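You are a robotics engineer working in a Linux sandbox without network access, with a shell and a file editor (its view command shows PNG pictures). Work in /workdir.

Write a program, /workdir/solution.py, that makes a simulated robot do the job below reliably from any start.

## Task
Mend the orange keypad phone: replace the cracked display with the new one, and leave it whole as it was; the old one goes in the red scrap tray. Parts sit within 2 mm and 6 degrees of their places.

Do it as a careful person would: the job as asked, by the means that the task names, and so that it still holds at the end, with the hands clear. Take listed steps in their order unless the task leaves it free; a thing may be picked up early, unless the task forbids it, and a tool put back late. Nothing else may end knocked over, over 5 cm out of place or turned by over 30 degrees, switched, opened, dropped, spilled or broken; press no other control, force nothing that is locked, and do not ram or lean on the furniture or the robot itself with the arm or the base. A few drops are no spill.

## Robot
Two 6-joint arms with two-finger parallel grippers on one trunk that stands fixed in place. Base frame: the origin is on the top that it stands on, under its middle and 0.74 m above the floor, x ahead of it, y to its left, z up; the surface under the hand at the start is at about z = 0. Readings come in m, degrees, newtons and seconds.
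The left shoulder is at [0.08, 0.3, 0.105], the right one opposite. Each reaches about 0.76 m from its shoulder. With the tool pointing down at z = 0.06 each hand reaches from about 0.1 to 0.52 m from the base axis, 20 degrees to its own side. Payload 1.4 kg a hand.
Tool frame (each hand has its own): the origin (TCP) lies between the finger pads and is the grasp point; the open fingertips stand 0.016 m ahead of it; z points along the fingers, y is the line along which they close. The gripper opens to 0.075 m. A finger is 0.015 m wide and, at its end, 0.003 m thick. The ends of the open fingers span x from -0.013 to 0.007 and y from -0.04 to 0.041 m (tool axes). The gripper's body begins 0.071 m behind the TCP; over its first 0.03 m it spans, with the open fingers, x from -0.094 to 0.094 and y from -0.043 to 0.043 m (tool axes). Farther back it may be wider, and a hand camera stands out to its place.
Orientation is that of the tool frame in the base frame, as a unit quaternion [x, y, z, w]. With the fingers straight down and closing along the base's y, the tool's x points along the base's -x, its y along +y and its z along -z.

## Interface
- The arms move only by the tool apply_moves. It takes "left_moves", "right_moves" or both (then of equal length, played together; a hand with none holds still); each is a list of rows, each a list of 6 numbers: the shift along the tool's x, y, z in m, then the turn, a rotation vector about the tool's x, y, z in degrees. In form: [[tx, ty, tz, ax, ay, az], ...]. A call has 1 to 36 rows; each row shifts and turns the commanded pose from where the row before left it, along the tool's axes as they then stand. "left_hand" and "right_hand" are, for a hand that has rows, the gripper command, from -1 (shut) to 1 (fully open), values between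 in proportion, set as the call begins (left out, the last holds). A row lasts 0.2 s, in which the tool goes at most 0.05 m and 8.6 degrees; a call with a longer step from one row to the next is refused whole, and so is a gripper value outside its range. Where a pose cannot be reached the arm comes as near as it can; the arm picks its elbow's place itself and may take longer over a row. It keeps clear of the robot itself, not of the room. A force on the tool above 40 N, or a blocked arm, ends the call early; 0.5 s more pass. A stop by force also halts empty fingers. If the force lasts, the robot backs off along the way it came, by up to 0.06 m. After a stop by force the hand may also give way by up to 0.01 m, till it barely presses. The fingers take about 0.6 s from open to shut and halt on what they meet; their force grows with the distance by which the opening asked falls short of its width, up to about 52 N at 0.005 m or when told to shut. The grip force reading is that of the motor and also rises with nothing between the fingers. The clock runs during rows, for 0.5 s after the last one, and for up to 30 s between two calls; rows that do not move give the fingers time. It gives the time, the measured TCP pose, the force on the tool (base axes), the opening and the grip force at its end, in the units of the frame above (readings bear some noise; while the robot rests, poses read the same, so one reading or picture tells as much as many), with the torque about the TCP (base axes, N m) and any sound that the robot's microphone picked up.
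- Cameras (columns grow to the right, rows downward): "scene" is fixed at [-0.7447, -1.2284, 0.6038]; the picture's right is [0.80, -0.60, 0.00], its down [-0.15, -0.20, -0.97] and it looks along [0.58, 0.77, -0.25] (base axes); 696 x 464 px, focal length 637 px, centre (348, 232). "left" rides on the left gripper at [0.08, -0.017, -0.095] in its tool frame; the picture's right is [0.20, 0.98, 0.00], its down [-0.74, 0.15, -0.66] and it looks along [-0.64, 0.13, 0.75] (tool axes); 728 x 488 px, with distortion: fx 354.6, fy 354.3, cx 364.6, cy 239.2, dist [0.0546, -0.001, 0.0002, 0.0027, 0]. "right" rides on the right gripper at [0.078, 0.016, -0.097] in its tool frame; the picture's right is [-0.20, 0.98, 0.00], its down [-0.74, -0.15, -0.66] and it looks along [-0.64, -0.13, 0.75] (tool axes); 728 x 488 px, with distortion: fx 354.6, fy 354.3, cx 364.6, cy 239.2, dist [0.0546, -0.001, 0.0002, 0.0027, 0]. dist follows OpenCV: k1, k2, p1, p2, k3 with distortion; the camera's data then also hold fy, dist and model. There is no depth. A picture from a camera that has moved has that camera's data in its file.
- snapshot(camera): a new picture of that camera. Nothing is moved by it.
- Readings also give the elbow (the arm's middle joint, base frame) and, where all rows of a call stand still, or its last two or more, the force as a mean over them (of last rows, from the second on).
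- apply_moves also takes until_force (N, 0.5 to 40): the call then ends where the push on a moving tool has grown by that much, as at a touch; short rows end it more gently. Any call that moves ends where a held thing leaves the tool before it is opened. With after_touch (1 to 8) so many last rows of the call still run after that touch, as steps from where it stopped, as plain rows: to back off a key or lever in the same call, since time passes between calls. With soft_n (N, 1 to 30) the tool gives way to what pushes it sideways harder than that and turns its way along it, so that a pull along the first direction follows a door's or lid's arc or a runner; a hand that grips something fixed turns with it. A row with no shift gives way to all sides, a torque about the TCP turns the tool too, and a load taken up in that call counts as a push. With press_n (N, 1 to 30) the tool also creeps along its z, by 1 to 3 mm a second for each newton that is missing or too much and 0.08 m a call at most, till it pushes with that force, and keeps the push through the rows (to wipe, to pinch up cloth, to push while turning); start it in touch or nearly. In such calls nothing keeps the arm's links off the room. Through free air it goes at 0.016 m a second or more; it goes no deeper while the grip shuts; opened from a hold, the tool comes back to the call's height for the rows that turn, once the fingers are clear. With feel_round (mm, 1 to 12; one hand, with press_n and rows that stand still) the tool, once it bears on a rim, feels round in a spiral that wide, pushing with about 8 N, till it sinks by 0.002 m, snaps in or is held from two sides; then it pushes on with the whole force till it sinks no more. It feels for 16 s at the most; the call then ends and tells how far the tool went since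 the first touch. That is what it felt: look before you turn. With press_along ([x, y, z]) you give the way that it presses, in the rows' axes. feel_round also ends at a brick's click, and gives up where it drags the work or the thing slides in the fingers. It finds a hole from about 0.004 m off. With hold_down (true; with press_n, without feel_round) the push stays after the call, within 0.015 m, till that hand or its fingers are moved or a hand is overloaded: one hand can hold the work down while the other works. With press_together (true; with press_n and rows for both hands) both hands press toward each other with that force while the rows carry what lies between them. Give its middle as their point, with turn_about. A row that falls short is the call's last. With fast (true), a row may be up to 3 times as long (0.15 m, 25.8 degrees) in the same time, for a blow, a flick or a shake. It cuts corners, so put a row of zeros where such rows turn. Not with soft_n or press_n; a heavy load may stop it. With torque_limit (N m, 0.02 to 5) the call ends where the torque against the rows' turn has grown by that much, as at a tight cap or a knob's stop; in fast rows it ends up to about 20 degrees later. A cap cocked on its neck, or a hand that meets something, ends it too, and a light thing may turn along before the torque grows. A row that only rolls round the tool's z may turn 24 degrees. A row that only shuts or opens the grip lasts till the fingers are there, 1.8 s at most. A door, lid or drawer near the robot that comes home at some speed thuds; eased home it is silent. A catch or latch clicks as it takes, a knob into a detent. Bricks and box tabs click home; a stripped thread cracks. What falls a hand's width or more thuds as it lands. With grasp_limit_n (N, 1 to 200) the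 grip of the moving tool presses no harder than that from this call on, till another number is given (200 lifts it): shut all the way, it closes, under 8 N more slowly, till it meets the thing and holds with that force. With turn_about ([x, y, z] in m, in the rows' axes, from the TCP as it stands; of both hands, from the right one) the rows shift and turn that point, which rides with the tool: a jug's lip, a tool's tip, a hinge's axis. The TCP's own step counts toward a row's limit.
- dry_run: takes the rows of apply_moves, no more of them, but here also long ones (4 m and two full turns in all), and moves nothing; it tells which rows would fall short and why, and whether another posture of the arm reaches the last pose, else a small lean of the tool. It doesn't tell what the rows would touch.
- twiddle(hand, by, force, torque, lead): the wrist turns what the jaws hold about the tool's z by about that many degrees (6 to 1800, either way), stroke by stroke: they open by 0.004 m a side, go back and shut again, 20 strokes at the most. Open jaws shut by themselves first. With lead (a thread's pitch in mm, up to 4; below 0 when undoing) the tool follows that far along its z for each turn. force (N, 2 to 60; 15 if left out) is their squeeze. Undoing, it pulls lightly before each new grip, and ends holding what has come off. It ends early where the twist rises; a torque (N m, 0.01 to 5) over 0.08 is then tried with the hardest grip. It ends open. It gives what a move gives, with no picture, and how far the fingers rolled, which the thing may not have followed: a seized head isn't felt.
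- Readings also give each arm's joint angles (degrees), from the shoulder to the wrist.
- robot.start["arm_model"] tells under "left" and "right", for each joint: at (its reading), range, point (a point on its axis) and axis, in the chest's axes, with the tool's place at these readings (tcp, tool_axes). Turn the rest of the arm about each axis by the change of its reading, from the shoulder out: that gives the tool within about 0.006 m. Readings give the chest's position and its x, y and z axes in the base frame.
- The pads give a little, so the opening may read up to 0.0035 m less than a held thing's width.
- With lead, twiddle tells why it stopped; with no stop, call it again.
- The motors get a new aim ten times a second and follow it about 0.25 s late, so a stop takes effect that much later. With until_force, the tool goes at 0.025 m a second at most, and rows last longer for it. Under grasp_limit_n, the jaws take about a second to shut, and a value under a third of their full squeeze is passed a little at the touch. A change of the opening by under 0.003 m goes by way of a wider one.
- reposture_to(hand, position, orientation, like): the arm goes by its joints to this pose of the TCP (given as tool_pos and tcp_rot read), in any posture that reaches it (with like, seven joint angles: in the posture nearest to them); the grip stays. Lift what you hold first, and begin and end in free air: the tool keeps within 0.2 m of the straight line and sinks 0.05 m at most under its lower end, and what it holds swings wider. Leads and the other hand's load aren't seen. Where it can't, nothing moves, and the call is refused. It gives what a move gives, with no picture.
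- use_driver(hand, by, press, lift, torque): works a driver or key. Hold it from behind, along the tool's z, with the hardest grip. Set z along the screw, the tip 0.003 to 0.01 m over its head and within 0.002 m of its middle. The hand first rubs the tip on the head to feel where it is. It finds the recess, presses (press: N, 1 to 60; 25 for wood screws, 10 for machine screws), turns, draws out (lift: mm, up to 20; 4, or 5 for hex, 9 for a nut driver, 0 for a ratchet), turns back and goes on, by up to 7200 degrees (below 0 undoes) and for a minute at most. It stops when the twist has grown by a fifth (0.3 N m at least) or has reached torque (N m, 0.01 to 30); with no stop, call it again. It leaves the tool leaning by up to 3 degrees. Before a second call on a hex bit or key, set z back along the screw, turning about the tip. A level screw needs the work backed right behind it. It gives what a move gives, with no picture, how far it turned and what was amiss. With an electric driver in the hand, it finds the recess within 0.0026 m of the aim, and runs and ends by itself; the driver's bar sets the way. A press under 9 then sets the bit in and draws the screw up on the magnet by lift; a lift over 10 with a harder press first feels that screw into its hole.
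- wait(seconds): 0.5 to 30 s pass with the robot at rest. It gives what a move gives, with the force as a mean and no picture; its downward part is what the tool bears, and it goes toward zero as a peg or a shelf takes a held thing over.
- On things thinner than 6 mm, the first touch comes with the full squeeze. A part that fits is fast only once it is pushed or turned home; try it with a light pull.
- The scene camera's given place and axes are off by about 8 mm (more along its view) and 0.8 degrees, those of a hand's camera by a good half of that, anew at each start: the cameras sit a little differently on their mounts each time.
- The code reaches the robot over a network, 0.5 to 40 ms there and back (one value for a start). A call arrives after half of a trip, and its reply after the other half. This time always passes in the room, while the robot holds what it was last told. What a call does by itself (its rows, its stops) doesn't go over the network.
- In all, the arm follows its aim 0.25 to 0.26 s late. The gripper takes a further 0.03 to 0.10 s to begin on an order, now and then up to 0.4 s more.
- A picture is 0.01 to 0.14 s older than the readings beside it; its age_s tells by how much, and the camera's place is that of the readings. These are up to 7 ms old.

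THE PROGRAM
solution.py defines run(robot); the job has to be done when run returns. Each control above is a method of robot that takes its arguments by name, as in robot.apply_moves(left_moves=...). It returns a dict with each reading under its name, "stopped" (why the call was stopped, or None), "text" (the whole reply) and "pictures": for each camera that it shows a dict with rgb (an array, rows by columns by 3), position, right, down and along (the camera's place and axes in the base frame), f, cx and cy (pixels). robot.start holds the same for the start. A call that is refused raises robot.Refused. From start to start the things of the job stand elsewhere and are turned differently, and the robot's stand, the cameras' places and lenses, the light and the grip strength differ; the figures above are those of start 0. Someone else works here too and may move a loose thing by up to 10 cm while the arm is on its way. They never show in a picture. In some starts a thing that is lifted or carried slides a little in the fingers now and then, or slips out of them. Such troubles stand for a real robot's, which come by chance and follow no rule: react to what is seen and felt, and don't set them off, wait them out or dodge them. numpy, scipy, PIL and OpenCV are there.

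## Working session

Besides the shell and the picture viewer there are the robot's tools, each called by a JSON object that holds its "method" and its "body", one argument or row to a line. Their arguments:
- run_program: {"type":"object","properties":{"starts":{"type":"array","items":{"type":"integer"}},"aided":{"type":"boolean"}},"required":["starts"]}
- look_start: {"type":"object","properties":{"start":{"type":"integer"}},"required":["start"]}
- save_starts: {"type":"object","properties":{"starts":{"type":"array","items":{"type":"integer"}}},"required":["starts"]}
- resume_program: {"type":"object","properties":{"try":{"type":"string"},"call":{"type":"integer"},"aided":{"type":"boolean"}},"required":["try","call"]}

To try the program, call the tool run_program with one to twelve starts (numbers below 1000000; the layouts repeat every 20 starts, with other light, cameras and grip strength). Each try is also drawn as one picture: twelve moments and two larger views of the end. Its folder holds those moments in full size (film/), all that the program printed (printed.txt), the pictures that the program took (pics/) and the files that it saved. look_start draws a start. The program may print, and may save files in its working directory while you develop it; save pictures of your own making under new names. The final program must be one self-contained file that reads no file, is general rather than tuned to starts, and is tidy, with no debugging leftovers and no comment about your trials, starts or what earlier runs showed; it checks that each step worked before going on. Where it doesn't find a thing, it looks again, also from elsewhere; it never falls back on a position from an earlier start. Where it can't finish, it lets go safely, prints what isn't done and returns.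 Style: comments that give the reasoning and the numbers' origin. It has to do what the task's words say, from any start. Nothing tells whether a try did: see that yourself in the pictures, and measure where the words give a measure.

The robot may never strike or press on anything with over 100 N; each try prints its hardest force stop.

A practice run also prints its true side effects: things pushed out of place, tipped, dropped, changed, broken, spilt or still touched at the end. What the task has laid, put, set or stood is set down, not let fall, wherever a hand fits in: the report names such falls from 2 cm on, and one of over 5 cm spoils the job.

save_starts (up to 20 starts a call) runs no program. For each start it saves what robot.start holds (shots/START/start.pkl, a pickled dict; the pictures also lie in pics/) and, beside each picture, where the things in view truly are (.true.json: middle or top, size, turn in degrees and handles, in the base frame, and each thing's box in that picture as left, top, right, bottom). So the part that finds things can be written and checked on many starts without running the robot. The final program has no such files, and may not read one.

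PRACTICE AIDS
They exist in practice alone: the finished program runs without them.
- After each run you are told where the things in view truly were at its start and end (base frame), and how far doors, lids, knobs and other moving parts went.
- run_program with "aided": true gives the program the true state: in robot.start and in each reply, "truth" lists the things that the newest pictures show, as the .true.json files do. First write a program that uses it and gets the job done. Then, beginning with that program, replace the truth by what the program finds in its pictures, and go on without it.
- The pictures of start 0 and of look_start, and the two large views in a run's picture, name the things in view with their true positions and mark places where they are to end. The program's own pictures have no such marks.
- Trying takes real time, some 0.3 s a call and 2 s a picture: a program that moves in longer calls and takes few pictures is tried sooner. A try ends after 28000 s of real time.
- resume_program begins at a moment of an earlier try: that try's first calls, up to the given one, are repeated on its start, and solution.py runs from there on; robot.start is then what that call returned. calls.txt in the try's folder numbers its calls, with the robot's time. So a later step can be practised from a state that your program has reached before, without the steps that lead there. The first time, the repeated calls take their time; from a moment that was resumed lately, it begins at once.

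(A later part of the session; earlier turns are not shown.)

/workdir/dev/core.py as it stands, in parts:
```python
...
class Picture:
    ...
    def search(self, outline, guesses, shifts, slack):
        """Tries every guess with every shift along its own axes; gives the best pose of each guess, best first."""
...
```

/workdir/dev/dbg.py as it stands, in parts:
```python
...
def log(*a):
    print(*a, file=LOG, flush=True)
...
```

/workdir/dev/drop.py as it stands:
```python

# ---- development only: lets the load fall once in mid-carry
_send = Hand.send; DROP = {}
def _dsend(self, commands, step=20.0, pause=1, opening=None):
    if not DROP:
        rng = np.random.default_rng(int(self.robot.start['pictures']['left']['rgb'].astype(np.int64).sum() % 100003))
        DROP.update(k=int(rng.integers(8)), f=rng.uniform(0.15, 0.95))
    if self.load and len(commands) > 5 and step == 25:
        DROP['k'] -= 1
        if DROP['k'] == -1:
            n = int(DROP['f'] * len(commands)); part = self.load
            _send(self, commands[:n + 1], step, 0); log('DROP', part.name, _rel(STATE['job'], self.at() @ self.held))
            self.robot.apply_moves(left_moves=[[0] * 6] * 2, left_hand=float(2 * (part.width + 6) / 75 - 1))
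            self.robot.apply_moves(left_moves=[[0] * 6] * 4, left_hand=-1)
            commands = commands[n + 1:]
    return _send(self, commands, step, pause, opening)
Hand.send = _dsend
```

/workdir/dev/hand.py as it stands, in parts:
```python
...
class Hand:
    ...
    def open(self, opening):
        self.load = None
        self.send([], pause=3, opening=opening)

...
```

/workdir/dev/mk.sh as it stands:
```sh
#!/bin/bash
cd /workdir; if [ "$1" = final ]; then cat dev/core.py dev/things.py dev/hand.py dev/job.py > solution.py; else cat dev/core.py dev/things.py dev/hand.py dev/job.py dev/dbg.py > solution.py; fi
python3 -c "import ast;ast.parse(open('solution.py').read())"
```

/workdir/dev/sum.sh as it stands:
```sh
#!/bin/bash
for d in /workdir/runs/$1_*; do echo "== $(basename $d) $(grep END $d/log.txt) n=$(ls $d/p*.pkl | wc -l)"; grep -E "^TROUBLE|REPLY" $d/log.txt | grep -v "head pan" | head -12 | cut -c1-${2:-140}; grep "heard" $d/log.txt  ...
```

{"method": "run_program", "body": {
  "starts": [3000,3101,3202,3303,3404,3505,3606,3707,3808,3909,4010,4111]
}}

```text
start 3000: the program ran to its end; ended at 285 s after 242 calls; force stops 0; side effects: none; picture: runs/035_start3000/film.png
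truly, at the start (base frame, m): new display middle [0.157, 0.071, 0.016], turned -86.0 degrees; white key mat middle [0.184, 0.188, 0.038], turned -90.0 degrees; orange front cover middle [0.208, 0.188, 0.036], turned -90.0 degrees; cracked display middle [0.232, 0.188, 0.036], turned -90.0 degrees; scrap tray top [0.278, 0.038, 0.004], turned -90.0 degrees; silver shield cover middle [0.279, -0.221, 0.013], turned -90.0 degrees; stripped grey chassis middle [0.223, -0.352, 0.027], turned -90.0 degrees; round gold buzzer motor middle [0.209, -0.227, 0.016], turned -90.0 degrees; phone rebuild leaflet middle [0.477, -0.352, 0.133], turned -90.0 degrees; white parts board middle [0.223, -0.187, 0.007], turned -90.0 degrees; keypad phone leaflet middle [0.511, 0.15, 0.133], turned -85.0 degrees; square camera module middle [0.209, -0.179, 0.018], turned -90.0 degrees; teal logic board middle [0.263, -0.141, 0.016], turned -90.0 degrees; black ringer speaker middle [0.163, -0.209, 0.016], turned -90.0 degrees; blue earphone socket middle [0.209, -0.131, 0.017], turned -90.0 degrees; beige parts board middle [0.208, 0.348, 0.007], turned -90.0 degrees
truly, at the end (base frame, m): new display middle [0.232, 0.188, 0.036], turned -90.0 degrees; white key mat middle [0.184, 0.188, 0.038], turned -90.0 degrees; steel display retainer middle [0.229, 0.188, 0.037], turned -90.0 degrees; orange front cover middle [0.208, 0.188, 0.036], turned -90.0 degrees; cracked display middle [0.279, 0.038, 0.006], turned -90.0 degrees; scrap tray top [0.278, 0.038, 0.004], turned -90.0 degrees; silver shield cover middle [0.279, -0.221, 0.013], turned -90.0 degrees; stripped grey chassis middle [0.223, -0.352, 0.027], turned -90.0 degrees; round gold buzzer motor middle [0.209, -0.227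, 0.016], turned -90.0 degrees; black spares board middle [0.157, 0.071, 0.007], turned -86.0 degrees; phone rebuild leaflet middle [0.477, -0.352, 0.133], turned -90.0 degrees; white parts board middle [0.223, -0.187, 0.007], turned -90.0 degrees; square camera module middle [0.209, -0.179, 0.018], turned -90.0 degrees; teal logic board middle [0.263, -0.141, 0.016], turned -90.0 degrees; beige parts board middle [0.208, 0.348, 0.007], turned -90.0 degrees; red scrap tray middle [0.278, 0.038, 0.01], turned -90.0 degrees
Done: the phone has its new display, and the cracked one lies in the scrap tray.

start 3101: the program ran to its end; ended at 336 s after 278 calls; force stops 0; side effects: none; picture: runs/035_start3101/film.png
truly, at the start (base frame, m): new display middle [0.199, 0.208, 0.016], turned -104.0 degrees; white key mat middle [0.284, 0.338, 0.038], turned -90.0 degrees; green keypad phone body middle [0.308, 0.338, 0.031], turned -90.0 degrees; steel display retainer middle [0.329, 0.338, 0.037], turned -90.0 degrees; orange front cover middle [0.308, 0.338, 0.036], turned -90.0 degrees; cracked display middle [0.332, 0.338, 0.036], turned -90.0 degrees; scrap tray top [0.361, 0.193, 0.004], turned 78.0 degrees; stripped grey chassis middle [0.323, -0.202, 0.027], turned -90.0 degrees; red scrap tray middle [0.361, 0.193, 0.01], turned 78.0 degrees; grey parts board middle [0.323, -0.367, 0.009], turned -90.0 degrees; keypad phone leaflet middle [0.576, 0.354, 0.133], turned -96.0 degrees; phone rebuild leaflet middle [0.577, -0.202, 0.133], turned -90.0 degrees; black spares board middle [0.199, 0.208, 0.007], turned -104.0 degrees; beige parts board middle [0.308, 0.498, 0.007], turned -90.0 degrees; white parts board middle [0.323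, -0.037, 0.007], turned -90.0 degrees; blue earphone socket middle [0.309, 0.019, 0.017], turned -90.0 degrees
truly, at the end (base frame, m): new display middle [0.332, 0.338, 0.036], turned -90.0 degrees; white key mat middle [0.284, 0.338, 0.038], turned -90.0 degrees; green keypad phone body middle [0.308, 0.338, 0.031], turned -90.0 degrees; steel display retainer middle [0.329, 0.338, 0.037], turned -90.0 degrees; orange front cover middle [0.308, 0.338, 0.036], turned -90.0 degrees; cracked display middle [0.361, 0.192, 0.006], turned -90.0 degrees; scrap tray top [0.361, 0.193, 0.004], turned 78.0 degrees; stripped grey chassis middle [0.323, -0.202, 0.027], turned -90.0 degrees; grey parts board middle [0.323, -0.367, 0.009], turned -90.0 degrees; red scrap tray middle [0.361, 0.193, 0.01], turned 78.0 degrees; beige parts board middle [0.308, 0.498, 0.007], turned -90.0 degrees; phone rebuild leaflet middle [0.577, -0.202, 0.133], turned -90.0 degrees; black spares board middle [0.199, 0.208, 0.007], turned -104.0 degrees; keypad phone leaflet middle [0.576, 0.354, 0.133], turned -96.0 degrees; white parts board middle [0.323, -0.037, 0.007], turned -90.0 degrees; blue earphone socket middle [0.309, 0.019, 0.017], turned -90.0 degrees
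Done: the phone has its new display, and the cracked one lies in the scrap tray.

start 3202: the program ran to its end; ended at 287 s after 248 calls; force stops 0; side effects: none; picture: runs/035_start3202/film.png
truly, at the start (base frame, m): new display middle [0.165, 0.096, 0.016], turned -107.0 degrees; white key mat middle [0.234, 0.188, 0.038], turned -90.0 degrees; green keypad phone body middle [0.258, 0.188, 0.031], turned -90.0 degrees; orange front cover middle [0.258, 0.188, 0.036], turned -90.0 degrees; cracked display middle [0.282, 0.188, 0.036], turned -90.0 degrees; scrap tray top [0.328, 0.038, 0.004], turned -90.0 degrees; phone rebuild leaflet middle [0.527, -0.352, 0.133], turned -90.0 degrees; silver shield cover middle [0.329, -0.221, 0.013], turned -90.0 degrees; keypad phone leaflet middle [0.538, 0.23, 0.133], turned -90.0 degrees; stripped grey chassis middle [0.273, -0.352, 0.027], turned -90.0 degrees; beige parts board middle [0.258, 0.348, 0.007], turned -90.0 degrees; white parts board middle [0.273, -0.187, 0.007], turned -90.0 degrees; blue earphone socket middle [0.259, -0.131, 0.017], turned -90.0 degrees; green port board middle [0.213, -0.145, 0.016], turned -90.0 degrees; grey parts board middle [0.273, -0.517, 0.009], turned -90.0 degrees; red scrap tray middle [0.328, 0.038, 0.01], turned -90.0 degrees
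truly, at the end (base frame, m): new display middle [0.282, 0.188, 0.036], turned -90.0 degrees; white key mat middle [0.234, 0.188, 0.038], turned -89.0 degrees; green keypad phone body middle [0.258, 0.188, 0.031], turned -90.0 degrees; steel display retainer middle [0.279, 0.188, 0.037], turned -90.0 degrees; orange front cover middle [0.258, 0.188, 0.036], turned -90.0 degrees; cracked display middle [0.329, 0.04, 0.006], turned -90.0 degrees; scrap tray top [0.328, 0.038, 0.004], turned -90.0 degrees; phone rebuild leaflet middle [0.527, -0.352, 0.133], turned -90.0 degrees; silver shield cover middle [0.329, -0.221, 0.013], turned -90.0 degrees; stripped grey chassis middle [0.273, -0.352, 0.027], turned -90.0 degrees; black spares board middle [0.165, 0.096, 0.007], turned -107.0 degrees; beige parts board middle [0.258, 0.348, 0.007], turned -90.0 degrees; red scrap tray middle [0.328, 0.038, 0.01], turned -90.0 degrees; white parts board middle [0.273, -0.187, 0.007], turned -90.0 degrees; blue earphone socket middle [0.259, -0.131, 0.017], turned -90.0 degrees; green port board middle [0.213, -0.145, 0.016], turned -90.0 degrees
Done: the phone has its new display, and the cracked one lies in the scrap tray.

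start 3303: the program ran to its end; ended at 278 s after 240 calls; force stops 0; side effects: none; picture: runs/035_start3303/film.png
truly, at the start (base frame, m): new display middle [0.149, 0.2, 0.016], turned -99.0 degrees; white key mat middle [0.234, 0.288, 0.038], turned -90.0 degrees; green keypad phone body middle [0.258, 0.288, 0.031], turned -90.0 degrees; orange front cover middle [0.258, 0.288, 0.036], turned -90.0 degrees; cracked display middle [0.282, 0.288, 0.036], turned -90.0 degrees; scrap tray top [0.328, 0.138, 0.004], turned -90.0 degrees; keypad phone leaflet middle [0.529, 0.296, 0.133], turned -83.0 degrees; phone rebuild leaflet middle [0.527, -0.252, 0.133], turned -90.0 degrees; red scrap tray middle [0.328, 0.138, 0.01], turned -90.0 degrees; grey parts board middle [0.273, -0.417, 0.009], turned -90.0 degrees; silver shield cover middle [0.329, -0.121, 0.013], turned -90.0 degrees; beige parts board middle [0.258, 0.448, 0.007], turned -90.0 degrees; round gold buzzer motor middle [0.259, -0.127, 0.016], turned -90.0 degrees; white parts board middle [0.273, -0.087, 0.007], turned -90.0 degrees; square camera module middle [0.259, -0.079, 0.018], turned -90.0 degrees; teal logic board middle [0.313, -0.041, 0.016], turned -90.0 degrees
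truly, at the end (base frame, m): new display middle [0.282, 0.288, 0.036], turned -90.0 degrees; white key mat middle [0.234, 0.288, 0.038], turned -90.0 degrees; green keypad phone body middle [0.258, 0.288, 0.031], turned -90.0 degrees; steel display retainer middle [0.279, 0.288, 0.037], turned -91.0 degrees; orange front cover middle [0.258, 0.288, 0.036], turned -90.0 degrees; cracked display middle [0.328, 0.137, 0.006], turned -90.0 degrees; scrap tray top [0.328, 0.138, 0.004], turned -90.0 degrees; phone rebuild leaflet middle [0.527, -0.252, 0.133], turned -90.0 degrees; black spares board middle [0.149, 0.2, 0.007], turned -99.0 degrees; red scrap tray middle [0.328, 0.138, 0.01], turned -90.0 degrees; beige parts board middle [0.258, 0.448, 0.007], turned -90.0 degrees; grey parts board middle [0.273, -0.417, 0.009], turned -90.0 degrees; silver shield cover middle [0.329, -0.121, 0.013], turned -90.0 degrees; round gold buzzer motor middle [0.259, -0.127, 0.016], turned -90.0 degrees; keypad phone leaflet middle [0.529, 0.296, 0.133], turned -83.0 degrees; white parts board middle [0.273, -0.087, 0.007], turned -90.0 degrees
Done: the phone has its new display, and the cracked one lies in the scrap tray.

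start 3404: the program ran to its end; ended at 323 s after 270 calls; force stops 0; side effects: none; picture: runs/035_start3404/film.png
truly, at the start (base frame, m): new display middle [0.193, 0.126, 0.016], turned -80.0 degrees; white key mat middle [0.284, 0.238, 0.038], turned -90.0 degrees; green keypad phone body middle [0.308, 0.238, 0.031], turned -90.0 degrees; steel display retainer middle [0.329, 0.238, 0.037], turned -90.0 degrees; orange front cover middle [0.308, 0.238, 0.036], turned -90.0 degrees; cracked display middle [0.332, 0.238, 0.036], turned -90.0 degrees; scrap tray top [0.378, 0.088, 0.004], turned -90.0 degrees; stripped grey chassis middle [0.323, -0.302, 0.027], turned -90.0 degrees; keypad phone leaflet middle [0.54, 0.333, 0.133], turned -91.0 degrees; silver shield cover middle [0.379, -0.171, 0.013], turned -90.0 degrees; beige parts board middle [0.308, 0.398, 0.007], turned -90.0 degrees; phone rebuild leaflet middle [0.577, -0.302, 0.133], turned -90.0 degrees; white parts board middle [0.323, -0.137, 0.007], turned -90.0 degrees; grey parts board middle [0.323, -0.467, 0.009], turned -90.0 degrees; teal logic board middle [0.363, -0.091, 0.016], turned -90.0 degrees; red scrap tray middle [0.378, 0.088, 0.01], turned -90.0 degrees
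truly, at the end (base frame, m): new display middle [0.332, 0.238, 0.036], turned -90.0 degrees; white key mat middle [0.284, 0.238, 0.038], turned -89.0 degrees; green keypad phone body middle [0.308, 0.238, 0.031], turned -90.0 degrees; steel display retainer middle [0.329, 0.238, 0.037], turned -90.0 degrees; orange front cover middle [0.308, 0.238, 0.036], turned -90.0 degrees; cracked display middle [0.378, 0.089, 0.006], turned -90.0 degrees; scrap tray top [0.378, 0.088, 0.004], turned -90.0 degrees; stripped grey chassis middle [0.323, -0.302, 0.027], turned -90.0 degrees; silver shield cover middle [0.379, -0.171, 0.013], turned -90.0 degrees; phone rebuild leaflet middle [0.577, -0.302, 0.133], turned -90.0 degrees; black spares board middle [0.193, 0.126, 0.007], turned -80.0 degrees; beige parts board middle [0.308, 0.398, 0.007], turned -90.0 degrees; red scrap tray middle [0.378, 0.088, 0.01], turned -90.0 degrees; white parts board middle [0.323, -0.137, 0.007], turned -90.0 degrees; grey parts board middle [0.323, -0.467, 0.009], turned -90.0 degrees; teal logic board middle [0.363, -0.091, 0.016], turned -90.0 degrees
Done: the phone has its new display, and the cracked one lies in the scrap tray.

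start 3505: the program ran to its end; ended at 272 s after 232 calls; force stops 0; side effects: none; picture: runs/035_start3505/film.png
truly, at the start (base frame, m): new display middle [0.128, 0.148, 0.016], turned -103.0 degrees; white key mat middle [0.184, 0.238, 0.038], turned -90.0 degrees; green keypad phone body middle [0.208, 0.238, 0.031], turned -90.0 degrees; orange front cover middle [0.208, 0.238, 0.036], turned -90.0 degrees; cracked display middle [0.232, 0.238, 0.036], turned -90.0 degrees; scrap tray top [0.278, 0.088, 0.004], turned -90.0 degrees; stripped grey chassis middle [0.223, -0.302, 0.027], turned -90.0 degrees; keypad phone leaflet middle [0.451, 0.35, 0.133], turned -89.0 degrees; phone rebuild leaflet middle [0.477, -0.302, 0.133], turned -90.0 degrees; silver shield cover middle [0.279, -0.171, 0.013], turned -90.0 degrees; beige parts board middle [0.208, 0.398, 0.007], turned -90.0 degrees; white parts board middle [0.223, -0.137, 0.007], turned -90.0 degrees; grey parts board middle [0.223, -0.467, 0.009], turned -90.0 degrees; teal logic board middle [0.263, -0.091, 0.016], turned -90.0 degrees; red scrap tray middle [0.278, 0.088, 0.01], turned -90.0 degrees; slim black battery middle [0.147, -0.467, 0.017], turned 0.0 degrees
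truly, at the end (base frame, m): new display middle [0.232, 0.238, 0.036], turned -90.0 degrees; white key mat middle [0.184, 0.238, 0.038], turned -90.0 degrees; green keypad phone body middle [0.208, 0.238, 0.031], turned -90.0 degrees; steel display retainer middle [0.229, 0.238, 0.037], turned -90.0 degrees; orange front cover middle [0.208, 0.238, 0.036], turned -90.0 degrees; cracked display middle [0.28, 0.089, 0.006], turned -90.0 degrees; scrap tray top [0.278, 0.088, 0.004], turned -90.0 degrees; stripped grey chassis middle [0.223, -0.302, 0.027], turned -90.0 degrees; black spares board middle [0.128, 0.148, 0.007], turned -103.0 degrees; phone rebuild leaflet middle [0.477, -0.302, 0.133], turned -90.0 degrees; silver shield cover middle [0.279, -0.171, 0.013], turned -90.0 degrees; beige parts board middle [0.208, 0.398, 0.007], turned -90.0 degrees; red scrap tray middle [0.278, 0.088, 0.01], turned -90.0 degrees; white parts board middle [0.223, -0.137, 0.007], turned -90.0 degrees; grey parts board middle [0.223, -0.467, 0.009], turned -90.0 degrees; teal logic board middle [0.263, -0.091, 0.016], turned -90.0 degrees
Done: the phone has its new display, and the cracked one lies in the scrap tray.

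start 3606: the program ran to its end; ended at 296 s after 250 calls; force stops 0; side effects: none; picture: runs/035_start3606/film.png
truly, at the start (base frame, m): new display middle [0.248, 0.011, 0.016], turned -69.0 degrees; white key mat middle [0.284, 0.188, 0.038], turned -90.0 degrees; green keypad phone body middle [0.308, 0.188, 0.031], turned -90.0 degrees; orange front cover middle [0.308, 0.188, 0.036], turned -90.0 degrees; cracked display middle [0.332, 0.188, 0.036], turned -90.0 degrees; scrap tray top [0.378, 0.038, 0.004], turned -90.0 degrees; silver shield cover middle [0.379, -0.221, 0.013], turned -90.0 degrees; stripped grey chassis middle [0.323, -0.352, 0.027], turned -90.0 degrees; beige parts board middle [0.308, 0.348, 0.007], turned -90.0 degrees; round gold buzzer motor middle [0.309, -0.227, 0.016], turned -90.0 degrees; white parts board middle [0.323, -0.187, 0.007], turned -90.0 degrees; square camera module middle [0.309, -0.179, 0.018], turned -90.0 degrees; phone rebuild leaflet middle [0.577, -0.352, 0.133], turned -90.0 degrees; teal logic board middle [0.363, -0.141, 0.016], turned -90.0 degrees; black ringer speaker middle [0.263, -0.209, 0.016], turned -90.0 degrees; blue earphone socket middle [0.309, -0.131, 0.017], turned -90.0 degrees
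truly, at the end (base frame, m): new display middle [0.332, 0.188, 0.036], turned -90.0 degrees; white key mat middle [0.284, 0.188, 0.038], turned -90.0 degrees; green keypad phone body middle [0.308, 0.188, 0.031], turned -90.0 degrees; steel display retainer middle [0.329, 0.188, 0.037], turned -90.0 degrees; orange front cover middle [0.308, 0.188, 0.036], turned -89.0 degrees; cracked display middle [0.379, 0.036, 0.006], turned -90.0 degrees; scrap tray top [0.378, 0.038, 0.004], turned -90.0 degrees; stripped grey chassis middle [0.323, -0.352, 0.027], turned -90.0 degrees; silver shield cover middle [0.379, -0.221, 0.013], turned -90.0 degrees; round gold buzzer motor middle [0.309, -0.227, 0.016], turned -90.0 degrees; white parts board middle [0.323, -0.187, 0.007], turned -90.0 degrees; square camera module middle [0.309, -0.179, 0.018], turned -90.0 degrees; phone rebuild leaflet middle [0.577, -0.352, 0.133], turned -90.0 degrees; teal logic board middle [0.363, -0.141, 0.016], turned -90.0 degrees; black ringer speaker middle [0.263, -0.209, 0.016], turned -90.0 degrees; beige parts board middle [0.308, 0.348, 0.007], turned -90.0 degrees
Done: the phone has its new display, and the cracked one lies in the scrap tray.

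start 3707: the program ran to its end; ended at 300 s after 250 calls; force stops 0; side effects: none; picture: runs/035_start3707/film.png
truly, at the start (base frame, m): new display middle [0.198, 0.114, 0.016], turned -94.0 degrees; white key mat middle [0.284, 0.238, 0.038], turned -90.0 degrees; green keypad phone body middle [0.308, 0.238, 0.031], turned -90.0 degrees; steel display retainer middle [0.329, 0.238, 0.037], turned -90.0 degrees; orange front cover middle [0.308, 0.238, 0.036], turned -90.0 degrees; cracked display middle [0.332, 0.238, 0.036], turned -90.0 degrees; scrap tray top [0.378, 0.088, 0.004], turned -90.0 degrees; stripped grey chassis middle [0.323, -0.302, 0.027], turned -90.0 degrees; keypad phone leaflet middle [0.551, 0.3, 0.133], turned -94.0 degrees; silver shield cover middle [0.379, -0.171, 0.013], turned -90.0 degrees; beige parts board middle [0.308, 0.398, 0.007], turned -90.0 degrees; phone rebuild leaflet middle [0.577, -0.302, 0.133], turned -90.0 degrees; white parts board middle [0.323, -0.137, 0.007], turned -90.0 degrees; square camera module middle [0.309, -0.129, 0.018], turned -90.0 degrees; black ringer speaker middle [0.263, -0.159, 0.016], turned -90.0 degrees; grey parts board middle [0.323, -0.467, 0.009], turned -90.0 degrees
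truly, at the end (base frame, m): new display middle [0.332, 0.238, 0.036], turned -90.0 degrees; white key mat middle [0.284, 0.238, 0.038], turned -90.0 degrees; green keypad phone body middle [0.308, 0.238, 0.031], turned -90.0 degrees; steel display retainer middle [0.329, 0.238, 0.037], turned -90.0 degrees; orange front cover middle [0.308, 0.238, 0.036], turned -90.0 degrees; cracked display middle [0.378, 0.087, 0.006], turned -90.0 degrees; scrap tray top [0.378, 0.088, 0.004], turned -90.0 degrees; stripped grey chassis middle [0.323, -0.302, 0.027], turned -90.0 degrees; silver shield cover middle [0.379, -0.171, 0.013], turned -90.0 degrees; phone rebuild leaflet middle [0.577, -0.302, 0.133], turned -90.0 degrees; beige parts board middle [0.308, 0.398, 0.007], turned -90.0 degrees; black spares board middle [0.198, 0.114, 0.007], turned -94.0 degrees; red scrap tray middle [0.378, 0.088, 0.01], turned -90.0 degrees; white parts board middle [0.323, -0.137, 0.007], turned -90.0 degrees; square camera module middle [0.309, -0.129, 0.018], turned -90.0 degrees; grey parts board middle [0.323, -0.467, 0.009], turned -90.0 degrees
Done: the phone has its new display, and the cracked one lies in the scrap tray.

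start 3808: the program ran to its end; ended at 282 s after 240 calls; force stops 0; side effects: none; picture: runs/035_start3808/film.png
truly, at the start (base frame, m): new display middle [0.146, 0.183, 0.016], turned -115.0 degrees; white key mat middle [0.234, 0.288, 0.038], turned -90.0 degrees; green keypad phone body middle [0.258, 0.288, 0.031], turned -90.0 degrees; orange front cover middle [0.258, 0.288, 0.036], turned -90.0 degrees; cracked display middle [0.282, 0.288, 0.036], turned -90.0 degrees; scrap tray top [0.322, 0.167, 0.004], turned 161.0 degrees; phone rebuild leaflet middle [0.527, -0.252, 0.133], turned -90.0 degrees; stripped grey chassis middle [0.273, -0.252, 0.027], turned -90.0 degrees; keypad phone leaflet middle [0.549, 0.193, 0.133], turned -86.0 degrees; red scrap tray middle [0.322, 0.167, 0.01], turned 161.0 degrees; grey parts board middle [0.273, -0.417, 0.009], turned -90.0 degrees; beige parts board middle [0.258, 0.448, 0.007], turned -90.0 degrees; slim black battery middle [0.197, -0.417, 0.017], turned 0.0 degrees; white parts board middle [0.273, -0.087, 0.007], turned -90.0 degrees; square camera module middle [0.259, -0.079, 0.018], turned -90.0 degrees; teal logic board middle [0.313, -0.041, 0.016], turned -90.0 degrees
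truly, at the end (base frame, m): new display middle [0.282, 0.288, 0.036], turned -90.0 degrees; white key mat middle [0.234, 0.288, 0.038], turned -90.0 degrees; green keypad phone body middle [0.258, 0.288, 0.031], turned -90.0 degrees; steel display retainer middle [0.279, 0.288, 0.037], turned -90.0 degrees; orange front cover middle [0.258, 0.288, 0.036], turned -90.0 degrees; cracked display middle [0.323, 0.166, 0.006], turned -91.0 degrees; scrap tray top [0.322, 0.167, 0.004], turned 161.0 degrees; phone rebuild leaflet middle [0.527, -0.252, 0.133], turned -90.0 degrees; stripped grey chassis middle [0.273, -0.252, 0.027], turned -90.0 degrees; red scrap tray middle [0.322, 0.167, 0.01], turned 161.0 degrees; black spares board middle [0.146, 0.183, 0.007], turned -115.0 degrees; beige parts board middle [0.258, 0.448, 0.007], turned -90.0 degrees; grey parts board middle [0.273, -0.417, 0.009], turned -90.0 degrees; slim black battery middle [0.197, -0.417, 0.017], turned 0.0 degrees; white parts board middle [0.273, -0.087, 0.007], turned -90.0 degrees; square camera module middle [0.259, -0.079, 0.018], turned -90.0 degrees
Done: the phone has its new display, and the cracked one lies in the scrap tray.

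start 3909: the program ran to its end; ended at 306 s after 265 calls; force stops 0; side effects: none; picture: runs/035_start3909/film.png
truly, at the start (base frame, m): new display middle [0.262, 0.059, 0.016], turned -115.0 degrees; white key mat middle [0.284, 0.238, 0.038], turned -90.0 degrees; green keypad phone body middle [0.308, 0.238, 0.031], turned -90.0 degrees; steel display retainer middle [0.329, 0.238, 0.037], turned -90.0 degrees; orange front cover middle [0.308, 0.238, 0.036], turned -90.0 degrees; cracked display middle [0.332, 0.238, 0.036], turned -90.0 degrees; scrap tray top [0.378, 0.088, 0.004], turned -90.0 degrees; stripped grey chassis middle [0.323, -0.302, 0.027], turned -90.0 degrees; keypad phone leaflet middle [0.56, 0.252, 0.133], turned -94.0 degrees; silver shield cover middle [0.379, -0.171, 0.013], turned -90.0 degrees; phone rebuild leaflet middle [0.577, -0.302, 0.133], turned -90.0 degrees; beige parts board middle [0.308, 0.398, 0.007], turned -90.0 degrees; white parts board middle [0.323, -0.137, 0.007], turned -90.0 degrees; grey parts board middle [0.323, -0.467, 0.009], turned -90.0 degrees; teal logic board middle [0.363, -0.091, 0.016], turned -90.0 degrees; red scrap tray middle [0.378, 0.088, 0.01], turned -90.0 degrees
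truly, at the end (base frame, m): new display middle [0.332, 0.238, 0.036], turned -90.0 degrees; white key mat middle [0.284, 0.238, 0.038], turned -89.0 degrees; green keypad phone body middle [0.308, 0.238, 0.031], turned -90.0 degrees; steel display retainer middle [0.329, 0.238, 0.037], turned -90.0 degrees; orange front cover middle [0.308, 0.238, 0.036], turned -90.0 degrees; cracked display middle [0.378, 0.089, 0.006], turned -90.0 degrees; scrap tray top [0.378, 0.088, 0.004], turned -90.0 degrees; stripped grey chassis middle [0.323, -0.302, 0.027], turned -90.0 degrees; silver shield cover middle [0.379, -0.171, 0.013], turned -90.0 degrees; phone rebuild leaflet middle [0.577, -0.302, 0.133], turned -90.0 degrees; beige parts board middle [0.308, 0.398, 0.007], turned -90.0 degrees; red scrap tray middle [0.378, 0.088, 0.01], turned -90.0 degrees; white parts board middle [0.323, -0.137, 0.007], turned -90.0 degrees; black spares board middle [0.262, 0.059, 0.007], turned -115.0 degrees; grey parts board middle [0.323, -0.467, 0.009], turned -90.0 degrees; teal logic board middle [0.363, -0.091, 0.016], turned -90.0 degrees
Done: the phone has its new display, and the cracked one lies in the scrap tray.

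start 4010: the program ran to its end; ended at 287 s after 247 calls; force stops 0; side effects: none; picture: runs/035_start4010/film.png
truly, at the start (base frame, m): new display middle [0.186, 0.041, 0.016], turned -118.0 degrees; white key mat middle [0.234, 0.188, 0.038], turned -90.0 degrees; green keypad phone body middle [0.258, 0.188, 0.031], turned -90.0 degrees; orange front cover middle [0.258, 0.188, 0.036], turned -90.0 degrees; cracked display middle [0.282, 0.188, 0.036], turned -90.0 degrees; scrap tray top [0.328, 0.038, 0.004], turned -90.0 degrees; phone rebuild leaflet middle [0.527, -0.352, 0.133], turned -90.0 degrees; stripped grey chassis middle [0.273, -0.352, 0.027], turned -90.0 degrees; keypad phone leaflet middle [0.544, 0.206, 0.133], turned -96.0 degrees; beige parts board middle [0.258, 0.348, 0.007], turned -90.0 degrees; teal logic board middle [0.313, -0.141, 0.016], turned -90.0 degrees; white parts board middle [0.273, -0.187, 0.007], turned -90.0 degrees; blue earphone socket middle [0.259, -0.131, 0.017], turned -90.0 degrees; green port board middle [0.213, -0.145, 0.016], turned -90.0 degrees; grey parts board middle [0.273, -0.517, 0.009], turned -90.0 degrees; red scrap tray middle [0.328, 0.038, 0.01], turned -90.0 degrees
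truly, at the end (base frame, m): new display middle [0.282, 0.188, 0.036], turned -90.0 degrees; white key mat middle [0.234, 0.188, 0.038], turned -90.0 degrees; green keypad phone body middle [0.258, 0.188, 0.031], turned -90.0 degrees; steel display retainer middle [0.279, 0.188, 0.037], turned -90.0 degrees; orange front cover middle [0.258, 0.188, 0.036], turned -90.0 degrees; cracked display middle [0.328, 0.037, 0.006], turned -91.0 degrees; scrap tray top [0.328, 0.038, 0.004], turned -90.0 degrees; phone rebuild leaflet middle [0.527, -0.352, 0.133], turned -90.0 degrees; stripped grey chassis middle [0.273, -0.352, 0.027], turned -90.0 degrees; beige parts board middle [0.258, 0.348, 0.007], turned -90.0 degrees; red scrap tray middle [0.328, 0.038, 0.01], turned -90.0 degrees; black spares board middle [0.186, 0.041, 0.007], turned -118.0 degrees; teal logic board middle [0.313, -0.141, 0.016], turned -90.0 degrees; white parts board middle [0.273, -0.187, 0.007], turned -90.0 degrees; blue earphone socket middle [0.259, -0.131, 0.017], turned -90.0 degrees; green port board middle [0.213, -0.145, 0.016], turned -90.0 degrees
Done: the phone has its new display, and the cracked one lies in the scrap tray.

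start 4111: the program ran to its end; ended at 313 s after 251 calls; force stops 0; side effects: none; picture: runs/035_start4111/film.png
truly, at the start (base frame, m): new display middle [0.207, -0.012, 0.016], turned -80.0 degrees; white key mat middle [0.234, 0.188, 0.038], turned -90.0 degrees; green keypad phone body middle [0.258, 0.188, 0.031], turned -90.0 degrees; orange front cover middle [0.258, 0.188, 0.036], turned -90.0 degrees; cracked display middle [0.282, 0.188, 0.036], turned -90.0 degrees; scrap tray top [0.328, 0.038, 0.004], turned -90.0 degrees; phone rebuild leaflet middle [0.527, -0.352, 0.133], turned -90.0 degrees; silver shield cover middle [0.329, -0.221, 0.013], turned -90.0 degrees; stripped grey chassis middle [0.273, -0.352, 0.027], turned -90.0 degrees; beige parts board middle [0.258, 0.348, 0.007], turned -90.0 degrees; white parts board middle [0.273, -0.187, 0.007], turned -90.0 degrees; keypad phone leaflet middle [0.521, 0.091, 0.133], turned -94.0 degrees; grey parts board middle [0.273, -0.517, 0.009], turned -90.0 degrees; red scrap tray middle [0.328, 0.038, 0.01], turned -90.0 degrees; black spares board middle [0.207, -0.012, 0.007], turned -80.0 degrees
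truly, at the end (base frame, m): new display middle [0.282, 0.188, 0.036], turned -90.0 degrees; white key mat middle [0.234, 0.188, 0.038], turned -90.0 degrees; green keypad phone body middle [0.258, 0.188, 0.031], turned -90.0 degrees; steel display retainer middle [0.279, 0.188, 0.037], turned -90.0 degrees; orange front cover middle [0.258, 0.188, 0.036], turned -90.0 degrees; cracked display middle [0.329, 0.037, 0.006], turned -90.0 degrees; scrap tray top [0.328, 0.038, 0.004], turned -90.0 degrees; phone rebuild leaflet middle [0.527, -0.352, 0.133], turned -90.0 degrees; silver shield cover middle [0.329, -0.221, 0.013], turned -90.0 degrees; stripped grey chassis middle [0.273, -0.352, 0.027], turned -90.0 degrees; beige parts board middle [0.258, 0.348, 0.007], turned -90.0 degrees; red scrap tray middle [0.328, 0.038, 0.01], turned -90.0 degrees; white parts board middle [0.273, -0.187, 0.007], turned -90.0 degrees; black spares board middle [0.207, -0.011, 0.007], turned -80.0 degrees; keypad phone leaflet middle [0.521, 0.091, 0.133], turned -94.0 degrees; grey parts board middle [0.273, -0.517, 0.009], turned -90.0 degrees
Done: the phone has its new display, and the cracked one lies in the scrap tray.
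```

```bash
cd /workdir; cp dev/{core,things,hand,job}.py dev/v3/; dev/sum.sh 035 | grep -v "^==" | cut -c1-200; cat > dev/moved.py <<'E'
import glob,re,sys
for f in sorted(sum([glob.glob('/workdir/runs/%s_*/log.txt'%r) for r in sys.argv[1:]],[])):
    L=open(f).read().split('\n')
    for i,l in enumerate(L):
        if l.startswith(('bring','set_down','let_go','pick')):
            n=L[i+1] if 'held' not in L[i+1] else L[i+2]
            if 'measure' in n and ('None hand' in n or float(re.search(r' (\d\.\d\d)/',n)[1])<0.8): print(f.split('/')[3],l[:14],n[:70])
E
python3 dev/moved.py 035
```

```text
dis 0.29/0.16 dis 0.27/0.09f ret 0.14/0.08 ret 0.08/0.07f mat 0.26/0.81 mat 0.17/0.89f cov 0.34/0.32 cov 0.22/0.12f 
dis 0.76/0.10 dis 0.73/-0.04f ret 0.32/0.08 ret 0.06/0.07f mat 0.34/0.57 mat 0.36/0.11f cov 0.35/0.71 cov 0.38/0.36f 
dis 0.33/0.57 dis 0.35/-0.06f ret 0.38/-0.16 ret 0.19/-0.00f mat 0.38/0.61 mat 0.38/0.15f cov 0.18/0.53 cov 0.23/0.25f 
dis 0.45/0.41 dis 0.37/0.07f ret 0.33/0.06 ret 0.62/-0.42f mat 0.50/0.20 mat 0.33/-0.04f cov 0.73/1.14 cov 0.52/0.38f 
dis 0.47/0.51 dis 0.36/-0.00f ret 0.42/-0.09 ret 0.63/-0.43f mat 0.26/1.23 mat 0.39/-0.13f cov 0.27/0.08 cov 0.09/0.04f 
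dis 0.44/1.23 dis 0.23/0.58f ret 0.34/-0.02 ret 0.21/-0.08f mat 0.24/1.10 mat 0.26/0.22f cov 0.36/0.59 cov 0.15/0.25f 
dis 0.38/0.68 dis 0.37/0.24f ret 0.43/-0.23 ret 0.27/-0.03f mat 0.36/0.29 mat 0.34/-0.01f cov 0.59/0.42 cov 0.63/0.29f 
dis 0.45/0.34 dis 0.43/-0.05f ret 0.55/-0.27 ret 0.79/-0.41f mat 0.14/0.68 mat 0.29/0.09f cov 0.34/0.84 cov 0.30/0.31f 
dis 0.27/1.10 dis 0.28/0.43f ret 0.20/0.21 ret 0.20/-0.04f mat 0.61/1.13 mat 0.41/1.13f cov 0.35/0.67 cov 0.36/0.27f 
dis 0.30/0.29 dis 0.36/-0.23f ret 0.29/-0.20 ret 0.17/0.17f mat 0.89/1.62 mat 0.79/0.75 mat 0.24/0.07f cov 0.42/0.65 cov 0.40/0.86f 
dis 0.41/0.66 dis 0.32/0.39f ret 0.38/-0.04 ret 0.10/0.04f mat 0.47/0.47 mat 0.26/0.39f cov 0.31/0.46 cov 0.22/0.50f 
dis 0.49/0.58 dis 0.27/0.09f ret 0.27/-0.15 ret 0.21/0.01f mat 0.32/0.53 mat 0.24/0.32f cov 0.86/0.37 cov 0.66/0.42f 
035_start3000 bring t=130 re   p24 measure new display 0.59/0.59 guess [ -38.4 -122.7   -4.6  -85.2
```

```bash
cd /workdir; dev/mk.sh; cat dev/drop.py >> solution.py
```

```text
(no output)
```

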